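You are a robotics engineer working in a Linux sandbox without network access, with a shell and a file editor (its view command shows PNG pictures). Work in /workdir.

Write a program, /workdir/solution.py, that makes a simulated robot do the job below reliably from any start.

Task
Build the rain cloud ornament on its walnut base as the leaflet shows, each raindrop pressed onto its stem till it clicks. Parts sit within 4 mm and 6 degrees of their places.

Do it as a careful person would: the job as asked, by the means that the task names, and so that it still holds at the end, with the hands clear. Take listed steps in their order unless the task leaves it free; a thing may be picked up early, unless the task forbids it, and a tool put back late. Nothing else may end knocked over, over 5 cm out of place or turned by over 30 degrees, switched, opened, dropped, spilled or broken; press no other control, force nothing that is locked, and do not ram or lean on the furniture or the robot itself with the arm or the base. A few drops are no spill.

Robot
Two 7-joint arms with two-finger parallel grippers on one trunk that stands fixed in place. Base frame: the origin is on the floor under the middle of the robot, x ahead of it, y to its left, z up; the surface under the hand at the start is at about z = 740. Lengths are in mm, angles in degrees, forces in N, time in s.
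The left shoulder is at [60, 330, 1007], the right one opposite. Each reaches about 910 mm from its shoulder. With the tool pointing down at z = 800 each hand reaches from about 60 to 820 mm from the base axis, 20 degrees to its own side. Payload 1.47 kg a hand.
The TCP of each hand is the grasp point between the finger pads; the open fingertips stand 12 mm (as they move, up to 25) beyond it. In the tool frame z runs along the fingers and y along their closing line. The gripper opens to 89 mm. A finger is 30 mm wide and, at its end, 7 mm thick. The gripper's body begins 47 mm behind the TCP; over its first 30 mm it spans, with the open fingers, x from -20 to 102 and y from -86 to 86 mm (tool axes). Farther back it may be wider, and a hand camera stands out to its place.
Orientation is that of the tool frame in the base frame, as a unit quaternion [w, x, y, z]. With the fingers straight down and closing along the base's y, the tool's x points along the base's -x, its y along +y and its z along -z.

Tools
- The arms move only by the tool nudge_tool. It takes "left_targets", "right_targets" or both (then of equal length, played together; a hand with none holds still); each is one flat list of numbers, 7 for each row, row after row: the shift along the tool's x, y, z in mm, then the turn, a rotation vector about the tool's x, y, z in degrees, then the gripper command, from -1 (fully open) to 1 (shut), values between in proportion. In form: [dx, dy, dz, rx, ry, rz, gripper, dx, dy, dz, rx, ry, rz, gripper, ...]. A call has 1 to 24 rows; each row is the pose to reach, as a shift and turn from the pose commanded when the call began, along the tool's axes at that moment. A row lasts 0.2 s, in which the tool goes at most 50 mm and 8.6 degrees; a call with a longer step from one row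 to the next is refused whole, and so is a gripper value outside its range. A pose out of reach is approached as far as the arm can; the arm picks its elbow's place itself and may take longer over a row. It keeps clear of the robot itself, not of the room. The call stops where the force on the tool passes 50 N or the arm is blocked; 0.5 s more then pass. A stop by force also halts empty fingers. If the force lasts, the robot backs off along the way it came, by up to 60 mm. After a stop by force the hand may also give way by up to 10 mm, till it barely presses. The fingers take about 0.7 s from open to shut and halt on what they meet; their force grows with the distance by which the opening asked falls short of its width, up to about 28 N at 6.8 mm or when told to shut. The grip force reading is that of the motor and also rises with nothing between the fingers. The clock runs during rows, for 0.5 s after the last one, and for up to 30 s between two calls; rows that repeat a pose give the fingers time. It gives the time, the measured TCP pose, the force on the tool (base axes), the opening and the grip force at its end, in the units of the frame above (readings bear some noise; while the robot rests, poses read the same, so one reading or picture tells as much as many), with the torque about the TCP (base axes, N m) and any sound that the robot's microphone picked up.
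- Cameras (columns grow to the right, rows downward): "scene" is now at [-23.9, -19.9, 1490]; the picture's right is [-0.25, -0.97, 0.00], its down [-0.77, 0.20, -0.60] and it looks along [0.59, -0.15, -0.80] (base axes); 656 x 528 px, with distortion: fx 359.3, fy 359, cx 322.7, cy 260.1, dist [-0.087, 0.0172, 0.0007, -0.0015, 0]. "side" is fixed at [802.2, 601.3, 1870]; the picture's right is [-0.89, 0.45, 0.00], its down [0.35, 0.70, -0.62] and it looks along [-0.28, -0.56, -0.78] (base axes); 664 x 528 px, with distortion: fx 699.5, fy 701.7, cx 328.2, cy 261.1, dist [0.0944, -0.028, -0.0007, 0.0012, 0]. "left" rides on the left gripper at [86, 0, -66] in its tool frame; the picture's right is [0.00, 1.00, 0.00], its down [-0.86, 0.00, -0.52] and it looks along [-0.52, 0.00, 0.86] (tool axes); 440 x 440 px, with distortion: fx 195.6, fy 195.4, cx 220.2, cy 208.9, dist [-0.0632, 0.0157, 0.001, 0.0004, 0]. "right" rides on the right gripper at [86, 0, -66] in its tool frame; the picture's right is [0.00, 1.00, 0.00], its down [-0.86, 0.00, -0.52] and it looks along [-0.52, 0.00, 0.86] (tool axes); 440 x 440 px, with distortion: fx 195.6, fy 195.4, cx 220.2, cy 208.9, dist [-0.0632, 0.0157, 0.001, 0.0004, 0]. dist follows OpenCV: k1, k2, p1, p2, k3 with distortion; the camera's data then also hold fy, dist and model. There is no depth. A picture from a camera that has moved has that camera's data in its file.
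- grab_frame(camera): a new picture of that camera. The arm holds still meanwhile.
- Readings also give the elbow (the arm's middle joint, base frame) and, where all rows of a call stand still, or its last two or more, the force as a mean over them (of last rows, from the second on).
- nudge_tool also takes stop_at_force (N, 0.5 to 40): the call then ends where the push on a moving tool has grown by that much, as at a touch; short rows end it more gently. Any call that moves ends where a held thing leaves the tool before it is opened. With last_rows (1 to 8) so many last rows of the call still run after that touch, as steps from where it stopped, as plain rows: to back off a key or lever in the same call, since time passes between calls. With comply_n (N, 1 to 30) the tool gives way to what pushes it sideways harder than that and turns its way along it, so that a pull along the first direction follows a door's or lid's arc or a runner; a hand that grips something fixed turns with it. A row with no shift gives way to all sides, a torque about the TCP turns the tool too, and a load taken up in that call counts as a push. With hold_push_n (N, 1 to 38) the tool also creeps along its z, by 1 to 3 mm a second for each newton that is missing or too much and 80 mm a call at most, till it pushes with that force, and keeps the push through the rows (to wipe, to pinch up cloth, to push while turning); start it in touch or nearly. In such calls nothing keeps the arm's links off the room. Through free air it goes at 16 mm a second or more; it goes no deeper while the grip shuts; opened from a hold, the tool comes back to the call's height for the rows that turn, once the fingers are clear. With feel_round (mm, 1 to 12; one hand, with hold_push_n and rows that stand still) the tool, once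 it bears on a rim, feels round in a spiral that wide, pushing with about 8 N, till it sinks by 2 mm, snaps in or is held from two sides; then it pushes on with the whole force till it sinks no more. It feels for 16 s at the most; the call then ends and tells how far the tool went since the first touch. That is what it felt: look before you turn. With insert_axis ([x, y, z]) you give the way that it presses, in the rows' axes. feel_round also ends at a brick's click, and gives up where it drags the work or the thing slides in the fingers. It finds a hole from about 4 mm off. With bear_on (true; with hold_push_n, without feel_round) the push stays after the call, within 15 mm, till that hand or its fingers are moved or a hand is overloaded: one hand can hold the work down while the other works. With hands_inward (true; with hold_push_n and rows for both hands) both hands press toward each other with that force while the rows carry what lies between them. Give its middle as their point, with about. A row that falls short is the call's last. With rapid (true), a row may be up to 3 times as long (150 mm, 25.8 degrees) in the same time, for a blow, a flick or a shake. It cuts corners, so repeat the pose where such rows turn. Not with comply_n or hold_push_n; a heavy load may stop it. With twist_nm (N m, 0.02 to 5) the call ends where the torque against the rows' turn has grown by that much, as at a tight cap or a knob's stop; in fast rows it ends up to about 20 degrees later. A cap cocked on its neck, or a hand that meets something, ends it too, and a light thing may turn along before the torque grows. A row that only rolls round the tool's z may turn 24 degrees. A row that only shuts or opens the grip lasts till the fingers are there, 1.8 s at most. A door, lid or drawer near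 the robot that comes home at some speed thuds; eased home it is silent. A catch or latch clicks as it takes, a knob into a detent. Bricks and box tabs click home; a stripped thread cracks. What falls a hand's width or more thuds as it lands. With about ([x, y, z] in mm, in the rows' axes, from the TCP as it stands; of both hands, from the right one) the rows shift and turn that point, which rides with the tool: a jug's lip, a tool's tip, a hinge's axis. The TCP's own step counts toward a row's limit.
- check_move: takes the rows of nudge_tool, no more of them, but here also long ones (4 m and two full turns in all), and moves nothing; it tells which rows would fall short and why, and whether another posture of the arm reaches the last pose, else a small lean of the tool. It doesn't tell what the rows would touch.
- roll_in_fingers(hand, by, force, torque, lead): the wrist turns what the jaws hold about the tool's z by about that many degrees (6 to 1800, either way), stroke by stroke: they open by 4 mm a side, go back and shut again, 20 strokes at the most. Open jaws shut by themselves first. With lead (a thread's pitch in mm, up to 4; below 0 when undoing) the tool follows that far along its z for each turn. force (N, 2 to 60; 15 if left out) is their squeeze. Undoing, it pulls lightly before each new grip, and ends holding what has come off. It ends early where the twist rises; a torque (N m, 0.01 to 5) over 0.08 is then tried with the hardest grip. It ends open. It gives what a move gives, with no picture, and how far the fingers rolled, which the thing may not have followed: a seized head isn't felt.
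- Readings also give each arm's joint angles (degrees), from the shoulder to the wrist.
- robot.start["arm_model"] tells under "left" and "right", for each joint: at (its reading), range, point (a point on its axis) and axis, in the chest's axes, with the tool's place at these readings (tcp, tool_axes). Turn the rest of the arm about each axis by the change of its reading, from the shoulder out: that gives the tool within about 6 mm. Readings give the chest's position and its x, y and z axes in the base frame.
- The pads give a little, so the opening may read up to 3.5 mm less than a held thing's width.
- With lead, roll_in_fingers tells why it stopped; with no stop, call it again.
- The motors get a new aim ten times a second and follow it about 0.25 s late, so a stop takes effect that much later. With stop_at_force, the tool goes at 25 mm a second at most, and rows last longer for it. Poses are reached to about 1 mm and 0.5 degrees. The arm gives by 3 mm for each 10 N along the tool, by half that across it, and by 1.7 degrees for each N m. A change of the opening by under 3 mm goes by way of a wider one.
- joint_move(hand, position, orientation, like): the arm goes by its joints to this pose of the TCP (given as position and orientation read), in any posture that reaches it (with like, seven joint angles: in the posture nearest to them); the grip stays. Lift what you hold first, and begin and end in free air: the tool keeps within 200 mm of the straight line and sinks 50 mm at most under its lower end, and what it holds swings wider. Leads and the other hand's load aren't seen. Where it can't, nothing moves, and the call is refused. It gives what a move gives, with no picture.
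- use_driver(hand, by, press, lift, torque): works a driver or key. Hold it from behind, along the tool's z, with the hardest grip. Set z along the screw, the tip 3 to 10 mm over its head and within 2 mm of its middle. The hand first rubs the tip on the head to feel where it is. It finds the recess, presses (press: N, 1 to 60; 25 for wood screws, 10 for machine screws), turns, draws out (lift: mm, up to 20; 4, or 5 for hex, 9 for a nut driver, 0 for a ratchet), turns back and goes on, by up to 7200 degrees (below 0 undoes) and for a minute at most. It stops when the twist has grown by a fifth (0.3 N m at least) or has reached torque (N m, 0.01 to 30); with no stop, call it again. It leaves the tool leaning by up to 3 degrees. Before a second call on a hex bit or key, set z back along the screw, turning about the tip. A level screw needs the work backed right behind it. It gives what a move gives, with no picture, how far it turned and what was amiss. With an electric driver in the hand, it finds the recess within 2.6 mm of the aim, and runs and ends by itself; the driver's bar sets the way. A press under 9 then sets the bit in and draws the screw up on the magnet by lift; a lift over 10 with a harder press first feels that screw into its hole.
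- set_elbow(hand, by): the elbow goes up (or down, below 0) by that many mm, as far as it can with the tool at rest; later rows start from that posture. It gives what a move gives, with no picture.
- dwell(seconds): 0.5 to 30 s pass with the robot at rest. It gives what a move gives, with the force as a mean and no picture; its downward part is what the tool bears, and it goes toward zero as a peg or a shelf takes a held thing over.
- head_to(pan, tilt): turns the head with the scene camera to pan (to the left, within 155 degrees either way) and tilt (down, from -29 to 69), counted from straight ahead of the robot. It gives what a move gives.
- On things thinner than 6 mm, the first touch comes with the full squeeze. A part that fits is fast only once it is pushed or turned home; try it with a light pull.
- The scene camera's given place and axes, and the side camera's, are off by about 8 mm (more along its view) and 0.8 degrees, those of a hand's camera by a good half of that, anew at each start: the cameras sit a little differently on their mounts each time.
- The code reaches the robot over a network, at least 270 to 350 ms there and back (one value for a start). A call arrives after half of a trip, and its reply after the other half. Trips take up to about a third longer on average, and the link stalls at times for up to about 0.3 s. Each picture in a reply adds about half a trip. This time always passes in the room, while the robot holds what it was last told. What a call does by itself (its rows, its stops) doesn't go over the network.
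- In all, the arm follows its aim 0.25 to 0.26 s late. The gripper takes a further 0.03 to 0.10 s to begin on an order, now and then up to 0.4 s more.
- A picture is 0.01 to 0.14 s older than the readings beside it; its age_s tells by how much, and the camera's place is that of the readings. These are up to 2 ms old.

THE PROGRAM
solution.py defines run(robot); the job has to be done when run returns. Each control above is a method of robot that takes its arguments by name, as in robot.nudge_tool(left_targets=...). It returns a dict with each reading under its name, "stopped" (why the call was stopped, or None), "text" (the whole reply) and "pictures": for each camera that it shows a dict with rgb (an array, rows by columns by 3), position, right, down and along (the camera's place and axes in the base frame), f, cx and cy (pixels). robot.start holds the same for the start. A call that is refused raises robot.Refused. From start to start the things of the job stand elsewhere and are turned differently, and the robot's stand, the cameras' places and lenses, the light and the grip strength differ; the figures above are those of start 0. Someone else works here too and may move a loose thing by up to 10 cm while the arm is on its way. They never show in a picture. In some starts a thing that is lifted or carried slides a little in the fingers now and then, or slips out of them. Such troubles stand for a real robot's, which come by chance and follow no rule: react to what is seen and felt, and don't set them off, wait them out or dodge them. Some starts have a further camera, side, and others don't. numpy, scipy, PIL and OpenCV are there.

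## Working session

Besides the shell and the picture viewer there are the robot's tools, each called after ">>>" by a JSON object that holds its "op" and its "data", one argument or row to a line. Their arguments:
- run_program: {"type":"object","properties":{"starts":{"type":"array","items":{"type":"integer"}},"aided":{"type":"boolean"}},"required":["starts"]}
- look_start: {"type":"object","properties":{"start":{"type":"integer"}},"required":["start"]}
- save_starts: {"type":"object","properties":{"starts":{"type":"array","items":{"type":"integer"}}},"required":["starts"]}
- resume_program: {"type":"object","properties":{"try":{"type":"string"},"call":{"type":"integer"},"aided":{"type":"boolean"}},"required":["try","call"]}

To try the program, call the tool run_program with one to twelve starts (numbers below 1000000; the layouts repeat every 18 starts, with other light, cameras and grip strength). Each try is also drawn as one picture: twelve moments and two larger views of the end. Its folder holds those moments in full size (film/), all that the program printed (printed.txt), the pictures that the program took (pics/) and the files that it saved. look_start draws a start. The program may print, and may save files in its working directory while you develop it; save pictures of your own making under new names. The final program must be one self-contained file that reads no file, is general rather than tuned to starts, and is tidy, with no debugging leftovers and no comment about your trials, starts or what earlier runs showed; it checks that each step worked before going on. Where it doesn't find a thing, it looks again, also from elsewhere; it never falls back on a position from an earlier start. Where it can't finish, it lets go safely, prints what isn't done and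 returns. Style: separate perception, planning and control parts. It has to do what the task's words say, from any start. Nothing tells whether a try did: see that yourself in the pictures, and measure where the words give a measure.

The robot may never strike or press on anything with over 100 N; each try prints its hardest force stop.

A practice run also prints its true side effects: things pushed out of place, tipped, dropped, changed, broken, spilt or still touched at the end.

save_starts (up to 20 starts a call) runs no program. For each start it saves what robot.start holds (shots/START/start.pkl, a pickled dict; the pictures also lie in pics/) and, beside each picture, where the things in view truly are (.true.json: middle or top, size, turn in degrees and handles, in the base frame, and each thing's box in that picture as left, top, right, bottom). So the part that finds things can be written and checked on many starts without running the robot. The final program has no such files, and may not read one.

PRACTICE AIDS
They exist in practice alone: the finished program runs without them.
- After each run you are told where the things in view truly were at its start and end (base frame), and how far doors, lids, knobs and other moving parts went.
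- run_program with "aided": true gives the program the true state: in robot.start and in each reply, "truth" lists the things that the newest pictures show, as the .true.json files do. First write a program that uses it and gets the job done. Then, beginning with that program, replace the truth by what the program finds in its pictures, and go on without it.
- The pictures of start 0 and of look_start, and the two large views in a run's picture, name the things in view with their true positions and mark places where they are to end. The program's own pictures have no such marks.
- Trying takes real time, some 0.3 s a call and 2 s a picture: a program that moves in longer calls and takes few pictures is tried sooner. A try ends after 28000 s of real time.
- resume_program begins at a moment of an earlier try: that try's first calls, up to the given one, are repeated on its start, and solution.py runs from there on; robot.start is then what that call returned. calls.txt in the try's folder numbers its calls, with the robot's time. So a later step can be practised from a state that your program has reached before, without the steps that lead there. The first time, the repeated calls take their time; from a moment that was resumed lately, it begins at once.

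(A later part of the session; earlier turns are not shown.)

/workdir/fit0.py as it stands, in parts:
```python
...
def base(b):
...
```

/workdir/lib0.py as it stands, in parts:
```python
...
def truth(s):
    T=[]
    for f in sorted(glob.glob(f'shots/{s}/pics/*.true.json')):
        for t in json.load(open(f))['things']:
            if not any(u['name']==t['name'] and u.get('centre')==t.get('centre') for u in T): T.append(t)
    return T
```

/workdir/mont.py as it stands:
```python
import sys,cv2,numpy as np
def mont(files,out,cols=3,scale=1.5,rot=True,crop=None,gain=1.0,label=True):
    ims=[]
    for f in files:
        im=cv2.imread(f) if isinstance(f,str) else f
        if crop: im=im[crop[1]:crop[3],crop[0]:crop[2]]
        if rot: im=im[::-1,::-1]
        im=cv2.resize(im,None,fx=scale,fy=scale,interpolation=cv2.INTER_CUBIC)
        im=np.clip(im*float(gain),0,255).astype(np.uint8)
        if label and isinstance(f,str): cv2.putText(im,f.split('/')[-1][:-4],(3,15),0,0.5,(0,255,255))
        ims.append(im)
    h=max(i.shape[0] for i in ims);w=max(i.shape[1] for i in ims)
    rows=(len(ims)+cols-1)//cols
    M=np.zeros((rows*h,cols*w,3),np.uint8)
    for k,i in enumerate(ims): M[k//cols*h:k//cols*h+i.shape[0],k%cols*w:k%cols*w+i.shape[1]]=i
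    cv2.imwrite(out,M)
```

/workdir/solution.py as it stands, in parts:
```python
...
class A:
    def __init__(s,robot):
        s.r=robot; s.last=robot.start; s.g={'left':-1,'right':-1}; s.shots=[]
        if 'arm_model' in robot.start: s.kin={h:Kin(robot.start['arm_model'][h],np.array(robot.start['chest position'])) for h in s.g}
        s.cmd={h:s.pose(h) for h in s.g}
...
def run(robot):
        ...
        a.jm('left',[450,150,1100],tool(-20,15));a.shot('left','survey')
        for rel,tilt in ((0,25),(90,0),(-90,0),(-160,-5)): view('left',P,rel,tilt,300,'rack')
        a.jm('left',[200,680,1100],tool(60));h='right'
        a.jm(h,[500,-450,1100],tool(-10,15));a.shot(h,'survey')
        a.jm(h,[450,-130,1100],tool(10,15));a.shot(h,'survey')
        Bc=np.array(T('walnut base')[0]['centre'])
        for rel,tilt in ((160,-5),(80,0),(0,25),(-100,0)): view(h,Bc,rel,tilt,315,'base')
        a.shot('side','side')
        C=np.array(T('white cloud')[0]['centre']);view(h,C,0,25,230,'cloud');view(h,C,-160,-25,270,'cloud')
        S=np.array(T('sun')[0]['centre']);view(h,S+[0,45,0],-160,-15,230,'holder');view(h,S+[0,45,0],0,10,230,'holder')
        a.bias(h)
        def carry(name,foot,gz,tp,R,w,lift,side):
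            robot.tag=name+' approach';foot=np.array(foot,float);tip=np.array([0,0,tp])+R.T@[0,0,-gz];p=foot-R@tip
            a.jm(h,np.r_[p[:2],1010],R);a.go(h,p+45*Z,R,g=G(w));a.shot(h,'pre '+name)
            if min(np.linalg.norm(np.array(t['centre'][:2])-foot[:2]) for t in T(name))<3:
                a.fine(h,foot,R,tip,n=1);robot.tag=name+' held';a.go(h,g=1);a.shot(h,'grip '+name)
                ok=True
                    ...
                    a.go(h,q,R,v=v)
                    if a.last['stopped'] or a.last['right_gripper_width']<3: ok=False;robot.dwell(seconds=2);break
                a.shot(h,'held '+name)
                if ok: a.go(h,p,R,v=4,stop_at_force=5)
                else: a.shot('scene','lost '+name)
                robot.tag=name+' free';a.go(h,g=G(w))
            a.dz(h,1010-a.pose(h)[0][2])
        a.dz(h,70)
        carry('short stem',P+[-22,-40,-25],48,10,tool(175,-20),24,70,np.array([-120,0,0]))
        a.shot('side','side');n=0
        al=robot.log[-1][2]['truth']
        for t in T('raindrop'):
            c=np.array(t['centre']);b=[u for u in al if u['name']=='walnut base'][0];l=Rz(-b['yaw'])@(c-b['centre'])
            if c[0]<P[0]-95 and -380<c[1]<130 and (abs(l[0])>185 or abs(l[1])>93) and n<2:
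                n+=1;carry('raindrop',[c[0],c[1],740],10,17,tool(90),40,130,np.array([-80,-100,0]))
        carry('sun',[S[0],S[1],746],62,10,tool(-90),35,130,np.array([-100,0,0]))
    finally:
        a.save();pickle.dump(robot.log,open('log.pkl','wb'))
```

View /workdir/pics/a.png

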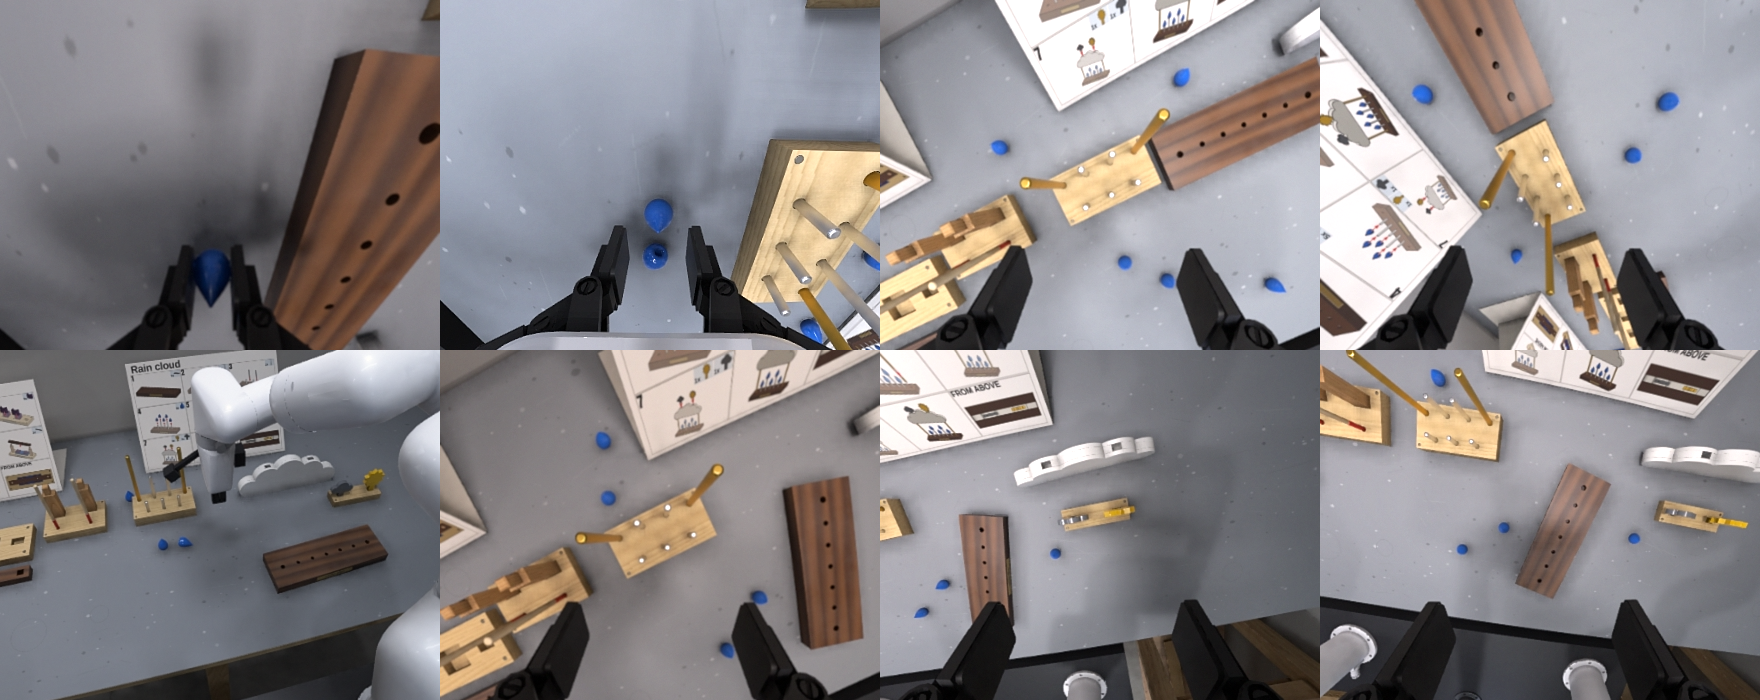

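```bash
cd /workdir; mkdir -p src; cat > src/p0_kit.py <<'E'
"""Builds the rain cloud ornament on its walnut base.

Parts of this file: geometry and the kit's shapes, perception, planning,
control, and the job that ties them together. Lengths are in mm, angles in
degrees, poses are 4 x 4 matrices in the robot's base frame.
"""
import itertools

import cv2
import numpy as np
from scipy.spatial.transform import Rotation

# =============================================================================
# Geometry
# =============================================================================

UP = np.array([0.0, 0.0, 1.0])


def unit(v):
    return v / (np.linalg.norm(v, axis=-1, keepdims=True) + 1e-12)


def wrap(angle):
    return (angle + 180.0) % 360.0 - 180.0


def heading(v):
    return np.degrees(np.arctan2(v[..., 1], v[..., 0]))


def motion(six):
    """Pose(s) from a shift and a rotation vector."""
    six = np.asarray(six, float)
    pose = np.zeros(six.shape[:-1] + (4, 4))
    pose[..., :3, :3] = Rotation.from_rotvec(six[..., 3:], degrees=True).as_matrix()
    pose[..., :3, 3] = six[..., :3]
    pose[..., 3, 3] = 1.0
    return pose


def difference(a, b):
    """Shift and rotation vector that lead from pose a to pose b, in a's axes."""
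    step = np.linalg.inv(a) @ b
    turn = Rotation.from_matrix(step[..., :3, :3]).as_rotvec(degrees=True)
    return np.concatenate([step[..., :3, 3], turn], -1)


def frame(x=0.0, y=0.0, z=0.0, yaw=0.0):
    return motion([x, y, z, 0, 0, yaw])


def pitch(angle):
    return motion([0, 0, 0, 0, angle, 0])


def roll(angle):
    return motion([0, 0, 0, angle, 0, 0])


def shifted(pose, by):
    moved = np.array(pose)
    moved[..., :3, 3] += by
    return moved


def carry(pose, points):
    """Points given in a pose's frame (or in each of many), in the outer frame."""
    points = np.asarray(points, float)
    if points.ndim == 1:
        return pose[..., :3, :3] @ points + pose[..., :3, 3]
    return points @ np.swapaxes(pose[..., :3, :3], -1, -2) + pose[..., None, :3, 3]


def local(pose, points):
    return (points - pose[:3, 3]) @ pose[:3, :3]


def lattice(*axes):
    return np.stack(np.meshgrid(*axes, indexing="ij"), -1).reshape(-1, len(axes)).astype(float)


def box(centre, half, radius=0.0):
    """A box with rounded edges: its core's centre and half size, and the rounding."""
    return np.array(centre, float), np.array(half, float), float(radius)


# =============================================================================
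# The kit. A shape's origin is the middle of its foot; z is up, x its length.
# =============================================================================

def along_polygon(corners, step):
    """Evenly spread points on a closed polygon, and its direction at each."""
    closed = np.vstack([corners, corners[:1]])
    sides = np.diff(closed, axis=0)
    ends = np.r_[0, np.cumsum(np.linalg.norm(sides, axis=1))]
    count = max(8, int(ends[-1] / step))
    at = (np.arange(count) + 0.5) * ends[-1] / count
    side = np.searchsorted(ends, at) - 1
    direction = unit(sides[side])
    return closed[side] + direction * (at - ends[side])[:, None], direction


class Slab:
    """An outline (counter-clockwise, in x and y of `stance`) with a thickness."""

    round = False

    def __init__(self, outline, thickness, stance, boxes, step, openings=()):
        self.outline = np.array(outline, float)
        self.half = thickness / 2
        self.stance = stance
        self.boxes = boxes
        self.openings = [along_polygon(rim, 2.0) for rim in openings]
        self.rim = along_polygon(self.outline, step)
        self.across = np.linspace(-0.7, 0.7, int(np.clip(thickness / step * 1.5, 1, 8))) * self.half
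        self.corners = carry(stance, [[*p, w] for p in self.outline for w in (-self.half, self.half)])
        self.low = self.outline.min(0) - 1
        self.raster = np.zeros(np.int32(2 * (self.outline.max(0) + 2 - self.low))[::-1], np.uint8)
        cv2.fillPoly(self.raster, [np.int32(np.round(2 * (self.outline - self.low)))], 1)

    def contains(self, points):
        p = local(self.stance, points)
        cell = np.clip(np.round(2 * (p[..., :2] - self.low)).astype(int), 0, np.array(self.raster.shape[::-1]) - 1)
        return (self.raster[cell[..., 1], cell[..., 0]] > 0) & (abs(p[..., 2]) < self.half)

    def contour(self, eye):
        """Points and tangents of the edges that show from the eye."""
        seen = local(self.stance, eye)
        finest = 0.02 * np.linalg.norm(seen)
        points, tangents = [], []
        flat, direction = self.rim
        for side in (-1, 1):
            rim = np.c_[flat, np.full(len(flat), side * self.half)]
            sight = unit(seen - rim)
            wall = sight[:, 0] * direction[:, 1] - sight[:, 1] * direction[:, 0]
            face = side * sight[:, 2]
            crease = (wall * 2 * self.half > finest) & (face * 50 > finest)
            shown = ((wall > 0) != (face > 0)) | crease
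            points.append(rim[shown])
            tangents.append(np.c_[direction, np.zeros(len(flat))][shown])
        after = unit(np.roll(self.outline, -1, 0) - self.outline)
        before = np.roll(after, 1, 0)
        sight = unit(seen[:2] - self.outline)
        facing = [sight[:, 0] * d[:, 1] - sight[:, 1] * d[:, 0] for d in (before, after)]
        sharp = ((before * after).sum(1) < 0.8) & (np.minimum(*facing) > 0.3)
        for corner in self.outline[(facing[0] * facing[1] < 0) | sharp]:
            points.append(lattice([corner[0]], [corner[1]], self.across))
            tangents.append(np.tile(UP, (len(self.across), 1)))
        points = np.vstack([carry(self.stance, np.vstack(points))] + [p for p, _ in self.openings])
        tangents = np.vstack([np.vstack(tangents) @ self.stance[:3, :3].T] + [t for _, t in self.openings])
        rays = points[:, None] + unit(eye - points)[:, None] * np.geomspace(4, 200, 24)[:, None]
        shown = ~self.contains(rays).any(1)
        return points[shown], tangents[shown]


class Lathe:
    """A convex body of revolution about z, from its profile of (radius, height)."""

    round = True

    def __init__(self, profile, boxes):
        self.profile = np.array(profile, float)
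        self.boxes = boxes
        a = np.linspace(0, 2 * np.pi, 48, endpoint=False)
        self.corners = np.vstack([np.c_[r * np.cos(a), r * np.sin(a), z + 0 * a] for r, z in profile])

    def contains(self, points):
        radius = np.interp(points[..., 2], self.profile[:, 1], self.profile[:, 0], 0, 0)
        return np.hypot(points[..., 0], points[..., 1]) < radius

    def contour(self, eye):
        """Points and tangents of the silhouette, evenly spread as the eye sees it."""
        sight = unit(self.corners - eye)
        ahead = unit(sight.mean(0))
        plane = np.linalg.svd(ahead[None])[2][1:]
        flat = 200 * sight @ plane.T / (sight @ ahead)[:, None]
        hull = cv2.convexHull(np.float32(flat), returnPoints=False).ravel()
        hull = np.r_[hull, hull[0]]
        ends = np.r_[0, np.cumsum(np.linalg.norm(np.diff(flat[hull], axis=0), axis=1) + 1e-9)]
        at = (np.arange(120) + 0.5) * ends[-1] / 120
        side = np.searchsorted(ends, at) - 1
        edge = np.diff(self.corners[hull], axis=0)[side]
        share = (at - ends[side]) / np.diff(ends)[side]
        return self.corners[hull][side] + edge * share[:, None], unit(edge)


def block(length, width, height, holes=()):
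    a = np.linspace(0, 2 * np.pi, 48, endpoint=False)
    rims = [np.c_[x + r * np.cos(a), y + r * np.sin(a), height + 0 * a] for x, y, r in holes]
    outline = np.array([[1, 1], [-1, 1], [-1, -1], [1, -1]]) * [length / 2, width / 2]
    solid = box([0, 0, height / 2], [length / 2, width / 2, height / 2])
    return Slab(outline, height, frame(z=height / 2), [solid], 5.0, rims)


def rod(radius, length):
    profile = [(radius - 1, 0), (radius, 1), (radius, length - 1), (radius - 1, length)]
    return Lathe(profile, [box([0, 0, length / 2], [0, 0, length / 2 - radius + 1], radius)])


def puffs(discs):
    """Upper outline of overlapping discs (x, z, radius), from right to left."""
    middle = np.array([0.0, min(z for _, z, _ in discs)])
    a = np.radians(np.arange(-90, 271, 3.0))
    outline = []
    for x, z, r in discs:
        ring = np.c_[x + r * np.cos(a), z + r * np.sin(a)]
        outer = np.all([np.hypot(*(ring - [u, v]).T) > s - 1e-6 for u, v, s in discs], 0)
        upper = (ring[:, 1] > middle[1]) | ((z == middle[1]) & (abs(ring[:, 0]) >= abs(x) - 1e-6))
        outline += list(ring[outer & upper & (ring[:, 1] >= -0.1)])
    return outline


def slot_rim(x):
    u = np.linspace(-8.4, 8.4, 9)
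    return np.array([[x + s * v, s * 5.4, 54 + np.sqrt(36 ** 2 - v ** 2)] for s in (-1, 1) for v in u])


def sun_rays():
    a = np.radians(-54 + 18 * np.arange(17))
    r = np.where(np.arange(17) % 2, 22.0, 30.0)
    return list(np.c_[r * np.cos(a), 58 + r * np.sin(a)])


TABLE_Z = 740.0
BASE_HEIGHT, HOLE_DEPTH = 26.0, 18.0
RACK_HEIGHT, RACK_FLOOR = 30.0, 5.0
HOLDER_HEIGHT, HOLDER_FLOOR = 22.0, 6.0
SLOT_X, SLOT_FLOOR, SLOT_RIM = 62.0, 66.0, 90.0
BASE_HOLES = {"short stem": (-72, 0, 72), "long stem": (-36, 36), "post": (-110, 110)}
RACK_HOLES = {"short stem": ((-40, -22), (0, -22), (40, -22)),
              "long stem": ((-20, 22), (20, 22)),
              "post": ((-60, 22), (60, 22))}
HOLDER_SLOTS = (-45.0, 45.0)
LENGTH = {"short stem": 60.0, "long stem": 100.0, "post": 175.0, "raindrop": 35.0,
          "white cloud": 106.0, "gray cloud": 66.0, "sun": 88.0}
SEAT_DEPTH = {"short stem": HOLE_DEPTH, "long stem": HOLE_DEPTH, "post": HOLE_DEPTH, "raindrop": 9.0,
              "white cloud": 20.0, "gray cloud": SLOT_RIM - SLOT_FLOOR, "sun": SLOT_RIM - SLOT_FLOOR}

SHAPES = {
    "base": block(280, 96, BASE_HEIGHT, [(x, 0, 5.15 if kind == "post" else 4.15)
                                         for kind, xs in BASE_HOLES.items() for x in xs]),
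    "rack": block(156, 80, RACK_HEIGHT),
    "holder": block(140, 44, HOLDER_HEIGHT),
    "leaflet": Slab([[210, 0], [210, 306], [-210, 306], [-210, 0]], 2, roll(60),
                    [box([0, z * 0.577 + 23, z - 13], [190, 0, 0], 27) for z in range(10, 270, 14)]
                    + [box([0, 110, 25], [210, 80, 25])], 10.0),
    "short stem": rod(4, LENGTH["short stem"]),
    "long stem": rod(4, LENGTH["long stem"]),
    "post": rod(5, LENGTH["post"]),
    "raindrop": Lathe([(7.5, 0), (10.5, 3), (12, 8), (12, 11), (10.3, 17), (6.5, 25), (0.5, 35)],
                      [box([0, 0, 10], [0, 0, 0], 12), box([0, 0, 21], [0, 0, 0], 8.5),
                       box([0, 0, 31], [0, 0, 0], 4)]),
    "white cloud": Slab(puffs([(108, 28, 30), (62, 54, 36), (0, 62, 44), (-62, 54, 36), (-108, 28, 30)]),
                        24, roll(90),
                        [box([0, 0, 29], [128, 2, 19], 10), box([0, 0, 45], [82, 2, 35], 10),
                         box([0, 0, 53], [20, 2, 43], 10)],
                        5.0, [slot_rim(-SLOT_X), slot_rim(SLOT_X)]),
    "gray cloud": Slab([[-8, 30], [-8, 0], [8, 0], [8, 30]] + puffs([(18, 43, 13), (0, 50, 16), (-18, 43, 13)]),
                       10, roll(90),
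                       [box([0, 0, 43], [26, 0, 8], 5), box([0, 0, 33], [3, 0, 28], 5)], 2.0),
    "sun": Slab([[-8, 36.7], [-8, 0], [8, 0], [8, 36.7]] + sun_rays(), 10, roll(90),
                [box([0, 0, 58], [23, 0, 18], 5), box([0, 0, 44], [3, 0, 39], 5)], 2.0),
}


class Thing:
    """Something in the room: its kind, its pose, and what it stands in, if anything."""

    def __init__(self, kind, pose, support=None, shape=None):
        self.kind = kind
        self.shape = shape or SHAPES[kind]
        self.support = support
        self.pose = pose

    @property
    def pose(self):
        return self.support.pose @ self.offset if self.support else self.offset

    @pose.setter
    def pose(self, pose):
        self.offset = np.linalg.inv(self.support.pose) @ pose if self.support else pose

    @property
    def middle(self):
        corners = self.shape.corners
        return carry(self.pose, (corners.min(0) + corners.max(0)) / 2)

    @property
    def upright(self):
        return self.pose[2, 2] > 0.95

    def put(self, pose, support=None):
        self.support = support
        self.pose = pose

    def distance(self, points):
        """How far points are from the thing's rough outer form; below zero inside."""
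        points = local(self.pose, points)
        gaps = []
        for centre, half, radius in self.shape.boxes:
            d = abs(points - centre) - half
            outside = np.maximum(d, 0)
            gaps.append(np.sqrt(np.einsum("...i,...i", outside, outside)) + np.minimum(d.max(-1), 0) - radius)
        return np.min(gaps, 0)


# The gripper, in the tool frame.
FULL_OPENING = 89.0
CAMERA_ON_TOOL = frame(86.4, 0, -66.3) @ pitch(-31.13) @ frame(yaw=90)


def finger_tip(opening):
    """How far the fingertips stand beyond the TCP; they swing on 55 mm links."""
    return np.sqrt(55.0 ** 2 - (opening / 2 - 9.0) ** 2) - 30.0
E
cat > src/p1_see.py <<'E'


# =============================================================================
# Perception
# =============================================================================

class Mount:
    """How a camera really sits, as a motion away from its stated pose."""

    def __init__(self):
        self.error = np.zeros(6)


class View:
    """A picture with its camera."""

    def __init__(self, picture, mount, opening=None):
        self.rgb = np.float32(picture["rgb"])
        self.mount = mount
        axes = np.array([picture["right"], picture["down"], picture["along"]], float).T
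        self.stated = frame(*picture["position"])
        self.stated[:3, :3] = Rotation.from_matrix(axes).as_matrix()
        self.focal = np.array([picture["f"], picture.get("fy", picture["f"])], float)
        self.centre = np.array([picture["cx"], picture["cy"]], float)
        self.dist = np.r_[np.ravel(picture.get("dist", [])), np.zeros(5)][:5]
        self.clear = np.zeros(self.rgb.shape[:2], np.uint8)
        self.clear[3:-3, 3:-3] = 1
        if opening is not None:
            self._mask_gripper(opening)
        self._colours = None

    @property
    def pose(self):
        return self.stated @ motion(self.mount.error)

    @property
    def eye(self):
        return self.pose[:3, 3]

    @property
    def tool(self):
        return self.stated @ np.linalg.inv(CAMERA_ON_TOOL)

    def project(self, points):
        p = local(self.pose, points)
        depth = np.maximum(p[..., 2], 0.3 * np.hypot(p[..., 0], p[..., 1]) + 1e-6)
        x, y = p[..., 0] / depth, p[..., 1] / depth
        k1, k2, p1, p2, k3 = self.dist
        r = x * x + y * y
        gain = 1 + r * (k1 + r * (k2 + r * k3))
        bent = [x * gain + 2 * p1 * x * y + p2 * (r + 2 * x * x), y * gain + p1 * (r + 2 * y * y) + 2 * p2 * x * y]
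        return np.stack(bent, -1) * self.focal + self.centre

    def on_level(self, pixel, z):
        """The point at height z that shows at a pixel."""
        matrix = np.array([[self.focal[0], 0, self.centre[0]], [0, self.focal[1], self.centre[1]], [0, 0, 1]])
        flat = cv2.undistortPoints(np.float64(pixel).reshape(1, 1, 2), matrix, self.dist).ravel()
        ray = self.pose[:3, :3] @ np.r_[flat, 1]
        return self.eye + ray * (z - self.eye[2]) / min(ray[2], -1e-3)

    def shows(self, points, hiders=()):
        """Which points are in the picture, and not behind the gripper or a hider."""
        shown = sample(self.clear, self.project(points), cv2.INTER_NEAREST) > 0
        eye = self.eye
        for thing in hiders:
            start = local(thing.pose, points)
            ray = local(thing.pose, eye) - start + 1e-9
            for centre, half, radius in thing.shape.boxes:
                a = (centre - half - radius - start) / ray
                b = (centre + half + radius - start) / ray
                enter, leave = np.minimum(a, b).max(-1), np.maximum(a, b).min(-1)
                shown &= ~((enter < leave) & (leave > 0.002) & (enter < 1))
        return shown

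    def _mask_gripper(self, opening):
        tip, gap = finger_tip(opening), opening / 2
        solids = [lattice([-28, 28], np.linspace(-55, 55, 9), [-45, -75])]
        for side in (-1, 1):
            solids.append(lattice([-17, 17], side * (gap + np.array([-0.8, 14])), [tip + 1, tip - 45]))
            solids.append(np.vstack([lattice([-17, 17], side * (gap + np.array([1, 22])), [tip - 36, -47]),
                                     lattice([-10, 10], [side * (gap + 58)], [tip - 62, -75])]))
        for solid in solids:
            pixels = np.clip(self.project(carry(self.tool, solid)), -2000, 2000)
            cv2.fillConvexPoly(self.clear, cv2.convexHull(np.int32(np.round(pixels))), 0)

    @property
    def colours(self):
        """Log ratios to the table's own colour: brightness, red to green, blue to green."""
        if self._colours is None:
            logs = np.log(cv2.GaussianBlur(self.rgb, (0, 0), 0.7) + 4)
            channels = np.dstack([logs[..., 1], logs[..., 0] - logs[..., 1], logs[..., 2] - logs[..., 1]])
            table = lattice(np.arange(220, 900, 12), np.arange(-800, 400, 12), [TABLE_Z])
            table = table[self.shows(table)]
            seen = sample(channels, self.project(table)) if len(table) > 50 else channels[self.clear > 0]
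            plain = seen[np.hypot(seen[:, 1], seen[:, 2] - 0.05) < 0.25]
            self._colours = channels - np.median(plain if len(plain) > 20 else seen, 0)
        return self._colours

    def ink(self, kind):
        """For each pixel, how much it has that kind of thing's colour (0 to 1)."""
        light, red, blue = np.moveaxis(self.colours, -1, 0)
        margins = COLOUR_RULES[kind](light, red, blue)
        return np.float32(np.clip(0.5 + np.min(margins, 0) / 0.1, 0, 1))


def pale_wood(light, red, blue):
    return light + 0.5, red - 0.08, -blue - 0.28, -blue - 1.6 * red, 1.0 + blue


def white(light, red, blue):
    return light - 0.2, 0.22 - abs(red), 0.28 - abs(blue)


COLOUR_RULES = {
    "base": lambda light, red, blue: (0.15 - light, red - 0.14, -blue - 0.02, blue + 1.5 * red),
    "rack": pale_wood,
    "holder": pale_wood,
    "leaflet": white,
    "white cloud": white,
    "raindrop": lambda light, red, blue: (blue - 0.25, -red - 0.15),
    "post": lambda light, red, blue: (red - 0.05, -blue - 0.8),
    "sun": lambda light, red, blue: (red - 0.05, -blue - 1.0),
    "plate": lambda light, red, blue: (-blue - 0.45, -blue - 1.7 * red),
}


def sample(image, pixels, method=cv2.INTER_LINEAR):
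    """The image's values at any array of (column, row) places; zero outside."""
    flat = np.float32(np.clip(pixels, -9, 9999)).reshape(-1, 2)
    padded = np.zeros((-(-max(len(flat), 1) // 1024), 1024, 2), np.float32)
    padded.reshape(-1, 2)[:len(flat)] = flat
    values = cv2.remap(image, padded, None, method).reshape((-1,) + image.shape[2:])
    return values[:len(flat)].reshape(pixels.shape[:-1] + image.shape[2:])


# ---- Fitting a shape's edges to pictures ------------------------------------

ON_TABLE = (30, 30, 0, 0, 0, 10)
EDGE_CONTRAST = 7.0


def visible_edges(shape, pose, view, hiders=()):
    """A shape's edge points that the view shows, with their pixels and normals there."""
    points, tangents = shape.contour(local(pose, view.eye))
    shown = view.shows(carry(pose, points), hiders)
    points, tangents = points[shown], tangents[shown]
    pixels = view.project(carry(pose, points))
    ahead = unit(view.project(carry(pose, points + 0.1 * tangents)) - pixels)
    return points, pixels, np.c_[ahead[:, 1], -ahead[:, 0]]


def find_edges(view, pixels, normals, reach):
    """Offset along each normal to the picture's edge there, and whether there is one."""
    steps = np.arange(-reach - 1.5, reach + 1.51, 0.25)
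    places = pixels[:, None] + normals[:, None] * steps[:, None]
    sideways = normals[:, None, ::-1] * [0.7, -0.7]
    profile = sum(sample(view.rgb, places + k * sideways, cv2.INTER_CUBIC) for k in (-1, 0, 1)) / 3
    contrast = np.linalg.norm(profile[:, 6:] - profile[:, :-6], axis=2)
    steps = steps[3:-3]
    peak = np.zeros_like(contrast, bool)
    peak[:, 1:-1] = (contrast[:, 1:-1] >= contrast[:, 2:]) & (contrast[:, 1:-1] > contrast[:, :-2])
    merit = peak * np.sqrt(contrast) * np.exp(-0.5 * (steps / reach) ** 2) * (abs(steps) <= reach)
    best = merit.argmax(1)
    height = contrast[np.arange(len(best)), best]
    weight = np.clip(contrast - 0.6 * height[:, None], 0, None) * (abs(steps - steps[best][:, None]) < 1.1)
    offset = (weight * steps).sum(1) / (weight.sum(1) + 1e-9)
    return offset, (merit.max(1) > 0) & (height > EDGE_CONTRAST)


def agreement(shape, pose, views, hiders=()):
    """The share of the shape's visible edge points that lie on an edge of the pictures."""
    hits = count = 0
    for view in views:
        _, pixels, normals = visible_edges(shape, pose, view, hiders)
        offset, found = find_edges(view, pixels, normals, 2.5)
        hits += np.sum(found & (abs(offset) < 0.75))
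        count += len(found)
    return hits / max(count, 25)


def fit(things, views, freedom, hiders=(), reaches=(3, 2, 1.3), mount=None):
    """Moves things, and a camera's mount if given, till their edges match the views.

    freedom is how far each may plausibly be off, along and about its own axes.
    """
    free = np.flatnonzero(freedom)
    spread = np.r_[np.tile(np.array(freedom, float)[free], len(things)), [4, 4, 6, 0.6, 0.6, 0.6] if mount else []]
    starts = [thing.pose for thing in things]
    state = np.r_[np.zeros(len(free) * len(things)), mount.error if mount else []]

    def poses(values):
        if mount:
            mount.error = values[-6:]
        six = np.zeros((len(things), 6))
        six[:, free] = values[:len(free) * len(things)].reshape(len(things), -1)
        return np.array(starts) @ motion(six)

    def misses(values, matches):
        now = poses(values)
        return np.concatenate([((view.project(carry(now[i], points)) - pixels) * normals).sum(1)
                               for i, view, points, pixels, normals in matches])

    for reach in reaches:
        matches = []
        for (i, pose), view in itertools.product(enumerate(poses(state)), views):
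            others = [t for t in hiders if t is not things[i]]
            points, pixels, normals = visible_edges(things[i].shape, pose, view, others)
            offset, found = find_edges(view, pixels, normals, reach)
            matches.append((i, view, points[found], (pixels + normals * offset[:, None])[found], normals[found]))
        miss = misses(state, matches)
        slope = np.array([(misses(state + 0.01 * e, matches) - miss) / 0.01 for e in np.eye(len(state))]).T
        step = np.zeros(len(state))
        for scale in np.geomspace(reach, 0.2 * reach, 8):
            weight = 1 / (1 + ((miss + slope @ step) / scale) ** 2)
            step = -np.linalg.solve((slope.T * weight) @ slope + np.diag(spread ** -2.0),
                                    (slope.T * weight) @ miss + state / spread ** 2)
        state = state + step
    for thing, pose in zip(things, poses(state)):
        thing.pose = pose


def edge_scores(shape, pose, candidates, views, hiders=(), blur=1.0):
    """How well the shape's edges meet the pictures' at each candidate pose near a pose."""
    total, count = np.zeros(len(candidates)), 0
    for view in views:
        points, _, normals = visible_edges(shape, pose, view, hiders)
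        thin = slice(None, None, len(points) // 120 + 1)
        points, normals = points[thin], normals[thin]
        seen = sample(edge_field(view, blur), view.project(carry(candidates, points)))
        doubled = np.c_[normals[:, 0] ** 2 - normals[:, 1] ** 2, 2 * normals[:, 0] * normals[:, 1]]
        total += np.einsum("cpk,pk->c", seen, np.float32(doubled))
        count += len(points)
    return total / max(count, 25)


def edge_field(view, blur):
    """Per pixel, the edge's doubled direction, as a vector that is longer for a clearer edge."""
    smooth = cv2.GaussianBlur(view.rgb, (0, 0), blur)
    dy, dx = np.gradient(smooth, axis=(0, 1))
    field = np.dstack([(dx * dx - dy * dy).sum(2), 2 * (dx * dy).sum(2)])
    size = np.linalg.norm(field, axis=2, keepdims=True) + 1e-6
    return np.float32(field / size * np.sqrt(size) / (np.sqrt(size) + 8 / blur) * view.clear[..., None])


def snap(thing, views, span, turn, hiders=()):
    """Slides and turns a roughly placed thing on the table to where its edges fit best."""
    for blur, share in ((2.0, 1.0), (1.0, 0.25)):
        shifts = np.linspace(-span, span, 13) * share
        turns = np.linspace(-turn, turn, 9) * share if turn else [0]
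        pivot = frame(*thing.middle)
        candidates = pivot @ motion(lattice(shifts, shifts, [0], [0], [0], turns)) @ np.linalg.inv(pivot) @ thing.pose
        others = [t for t in hiders if t is not thing]
        thing.pose = candidates[edge_scores(thing.shape, thing.pose, candidates, views, others, blur).argmax()]


# ---- Finding things by their colour -----------------------------------------

CELL = 4.0
AREA_X, AREA_Y = np.arange(150, 1080, CELL), np.arange(-900, 900, CELL)


def colour_map(kind, views, z):
    """Seen from above, how much of that kind's colour the views show at a height."""
    points = lattice(AREA_X, AREA_Y, [z])
    total, count = np.zeros(len(points)), np.full(len(points), 0.2)
    for view in views:
        pixels = view.project(points)
        shown = sample(view.clear, pixels, cv2.INTER_NEAREST)
        total += shown * sample(view.ink(kind), pixels)
        count += shown
    return np.float32(total / count).reshape(len(AREA_X), len(AREA_Y))


def sections(kind):
    """Level cuts through a shape: the height, the places inside it, and those just around."""
    if kind == "leaflet":
        row, ends = np.arange(-204, 205, 3.0), np.r_[-245:-215:3.0, 215:245:3.0]
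        cuts = [(z, lattice(row, [z * 0.577]), lattice(ends, [z * 0.577])) for z in (60, 130)]
        return cuts + [(0, lattice(row, [6, 10]), lattice(row, [-12, -20]))]
    shape = SHAPES[kind]
    top = shape.corners[:, 2].max()
    axis = np.arange(-170, 171, 2.0)
    places = lattice(axis, axis)
    cuts = []
    for z in ((0.45 * top, 0.7 * top) if kind == "white cloud" else (top - 1,)):
        inside = np.uint8(shape.contains(np.c_[places, np.full(len(places), z)])).reshape(len(axis), -1)
        around = cv2.dilate(inside, np.ones((19, 19))) - cv2.dilate(inside, np.ones((7, 7)))
        cuts.append((z, places[inside.ravel() > 0], places[around.ravel() > 0]))
    return cuts


def spot(kind, views, table, count=1):
    """The likeliest rough poses of a large thing, anywhere on the table."""
    cuts = sections(kind)
    maps = [colour_map(kind, views, table + z) for z, _, _ in cuts]
    yaws = np.arange(-140, -39, 4) if kind == "leaflet" else np.arange(-180, 0, 4)
    best, best_yaw = np.full(maps[0].shape, -9.0), np.zeros(maps[0].shape)
    for yaw in yaws:
        score = 0
        for picture, (_, inside, around) in zip(maps, cuts):
            kernel = np.zeros((141, 141), np.float32)
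            for places, sign in ((inside, 1), (around, -1)):
                cells = np.round(places @ frame(yaw=yaw)[:2, :2].T / CELL).astype(int) + 70
                np.add.at(kernel, tuple(cells.T), sign / len(places) / len(cuts))
            score = score + cv2.filter2D(picture, -1, kernel, borderType=cv2.BORDER_CONSTANT)
        best_yaw[score > best] = yaw
        best = np.maximum(best, score)
    found = []
    for _ in range(count):
        i, j = np.unravel_index(best.argmax(), best.shape)
        if best[i, j] > 0.15:
            found.append(Thing(kind, frame(AREA_X[i], AREA_Y[j], table, best_yaw[i, j])))
        cv2.circle(best, (int(j), int(i)), 70 if kind == "leaflet" else 16, -9.0, -1)
    return found
E
cat > dev.py <<'E'
import glob,pickle,sys,time,json
exec(''.join(open(f).read() for f in sorted(glob.glob('/workdir/src/p*.py'))))
from mont import mont
np.set_printoptions(suppress=True,linewidth=200,precision=2)
NAME={'walnut base':'base','brass post':'post','small gray cloud':'gray cloud'}
STARTS=(0,1,3,4,5,7,9,10,11,12,16,17)
def load(d):
    S=pickle.load(open(f'/workdir/runs/{d}/shots.pkl','rb'));M={c:Mount() for c in('left','right','scene','side')};V=[]
    for p in S:
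        c=p['cam'];v=View(p,M[c],p['read'].get(c+'_gripper_width'));v.tag=p['tag'];v.cam=c;v.truth=p['truth'];V.append(v)
    return V,M
def true_things(tr):
    out=[Thing(NAME.get(t['name'],t['name']),frame(*t['centre'][:2],t['foot_top_z'][0],t['yaw'])) for t in tr]
    P=[t for t in out if t.kind=='post']
    if len(P)==2: out.append(Thing('rack',frame(P[0].pose[0,3]-22,(P[0].pose[1,3]+P[1].pose[1,3])/2,740,-90)))
    for t in list(out):
        if t.kind=='sun': out.append(Thing('holder',frame(t.pose[0,3],t.pose[1,3]+45,740,-90)))
    return out
def start_truth(s):
    from lib0 import truth
    return true_things(truth(s%18))
def desc(t): return np.r_[t.pose[:3,3],heading(t.pose[:3,0])].round(1)
def draw(v,things,hiders=(),s=2,crop=None,gain=1.3):
    im=np.clip(cv2.resize(v.rgb[...,::-1]*(0.6+0.4*v.clear[...,None]).astype(np.float32),None,fx=s,fy=s,interpolation=cv2.INTER_CUBIC)*gain,0,255).astype(np.uint8)
    for t in things:
        _,px,n=visible_edges(t.shape,t.pose,v,[h for h in hiders if h is not t]);o,f=find_edges(v,px,n,2.5)
        for p,g in zip(px,f&(abs(o)<.75)): cv2.circle(im,tuple(np.int32(np.round((p+.5)*s-.5))),1 if s>1.5 else 0,(0,255,0) if g else (0,0,255),-1)
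    if crop:
        c=np.int32(v.project(things[0].middle)*s);im=cv2.getRectSubPix(im,(crop,crop),(float(c[0]),float(c[1])))
    return im
E
cat > t1.py <<'E'
from dev import *
cal={}
for s in STARTS:
    V,M=load(f'007_start{s}');T=start_truth(s);g=lambda k:[t for t in T if t.kind==k][0]
    sv=[v for v in V if v.tag in('survey','scene')]
    t0=time.time();out=[]
    for k,n in (('base',2),('rack',3),('holder',3),('white cloud',3)):
        c=spot(k,sv,740,n);e=[np.linalg.norm(t.pose[:2,3]-g(k).pose[:2,3]) for t in c]
        out.append(f'{k[:5]} #{np.argmin(e)} {min(e):.0f}' if e else k+' none')
    t1=time.time()-t0
    for k,h,tag in (('base','right','base'),('rack','left','rack')):
        b=g(k);d0=desc(b);vs=[v for v in V if v.tag in(tag,'survey') and v.cam==h]
        fit([b],vs,(30,30,3,0,0,10),T,(7,5,3,2,1.3,1.3),M[h]);out.append(f'{desc(b)-d0} {M[h].error} {agreement(b.shape,b.pose,vs,[t for t in T if t is not b]):.2f}')
    cal[s]={h:M[h].error for h in M}
    print(s,f'{t1:.1f}',*out,sep=' | ')
pickle.dump(cal,open('cal.pkl','wb'))
E
time python3 t1.py | sed -E 's/ +/ /g'
```

```text
0 | 1.2 | base #0 9 | rack #0 6 | holde #0 11 | white #1 17 | [ 0. 0.3 -0.1 0. ] [ 8.01 0.42 -6.94 -0.31 -0.21 -0.12] 0.99 | [ 0.7 0.7 -0.4 -0.1] [ 0.61 1.5 -11.69 0.14 0.37 0.45] 0.81
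1 | 1.1 | base #0 9 | rack #0 7 | holde #0 9 | white #1 47 | [-0.4 0.4 -0.3 0.1] [ 2.98 -2.42 -3.96 -0.79 -0.43 -0.02] 0.96 | [-1.4 1. 4.1 0.1] [ 7.25 -1.42 -1.24 -0.47 0.2 -0.15] 0.69
3 | 1.2 | base #0 8 | rack #0 6 | holde #0 7 | white #1 16 | [ 0. -0.9 -0.2 -0.3] [ 5.39 -6.31 -4.94 0.13 0. 0.45] 0.92 | [-0.1 -1.1 0.5 0.1] [ 3.18 1.96 -3.74 -0.09 0.25 -0.03] 0.83
4 | 1.2 | base #0 2 | rack #0 3 | holde #0 2 | white #1 299 | [0.3 0.4 0.6 0.2] [-3.85 -0.36 -1.32 0.35 0.11 0.03] 0.99 | [0.8 0.2 0.8 0.3] [ 6.32 1.86 2.29 -0.39 0.43 -0.06] 0.84
5 | 1.3 | base #0 8 | rack #0 3 | holde #0 6 | white #0 52 | [-1.1 0. 1. 0.4] [ 4.07 1.46 5.93 -0.06 0.28 0.67] 0.98 | [-0.4 0.7 0.1 0.1] [-0.04 -0.31 -3.55 0.53 0.04 -0.24] 0.80
7 | 1.2 | base #0 3 | rack #0 3 | holde #0 4 | white #2 518 | [-0.8 -0.7 1.1 0.4] [ 5.42 -4.48 2.39 -0.28 -0.01 0.19] 0.98 | [-1. -0.1 -0.5 0.1] [-1.57 1.51 -1.33 0.16 -0.56 -0.85] 0.79
9 | 1.2 | base #0 3 | rack #0 6 | holde #0 2 | white #2 343 | [-0.6 0.5 0. 0.2] [ 0.64 -3.2 7.79 -0.21 0.59 0.38] 1.00 | [-1. 0.8 -0.3 0. ] [ 3.5 -2.78 -4.61 0.08 0.4 0.22] 0.80
10 | 1.1 | base #0 15 | rack #0 4 | holde #0 6 | white #1 289 | [0.9 1.1 0. 0.2] [ 2.32 3.71 -11.28 -0.54 -0.15 -0.08] 0.99 | [ 1.4 0.2 -1.7 0. ] [-2.02 7.53 -3.94 -0.06 0.05 -0.11] 0.94
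11 | 1.1 | base #0 9 | rack #0 13 | holde #1 10 | white #0 11 | [-0.5 0.1 -0.1 0.3] [-2.13 -0.49 -1.61 -0.37 -0.09 0.11] 0.99 | [-0.5 0.7 -0.8 -0.1] [-3.71 0.39 -3.85 0.44 -0.41 -0.04] 0.92
12 | 1.2 | base #0 2 | rack #0 6 | holde #0 513 | white #0 660 | [-0.2 0.3 0. 0.2] [-0.64 -1.55 -7.77 0.34 0.52 0.25] 0.99 | [ 0.5 0.2 -0.4 0. ] [ 1.31 0.26 -0.53 0.02 0.04 0.29] 0.94
16 | 1.2 | base #0 2 | rack #0 6 | holde #0 9 | white #0 34 | [ 0.5 -0.4 -0.4 0. ] [-1.02 -1.36 4.06 -0.07 -0.02 -0.2 ] 0.94 | [-0.4 -0.2 0.7 0. ] [-0.62 0.77 5.9 0.04 -0.16 0.21] 0.84
17 | 1.1 | base #0 4 | rack #0 3 | holde #0 516 | white #0 287 | [-0.3 -1.2 0.7 -0.2] [ 3.09 3.74 2.53 -0.06 0.05 -0.29] 0.90 | [-0.7 -0.3 0.2 0.1] [-0.95 6.17 -8.33 -0.13 0.03 -0.07] 0.77
real	0m18.407s
user	0m18.252s
sys	0m0.299s
```

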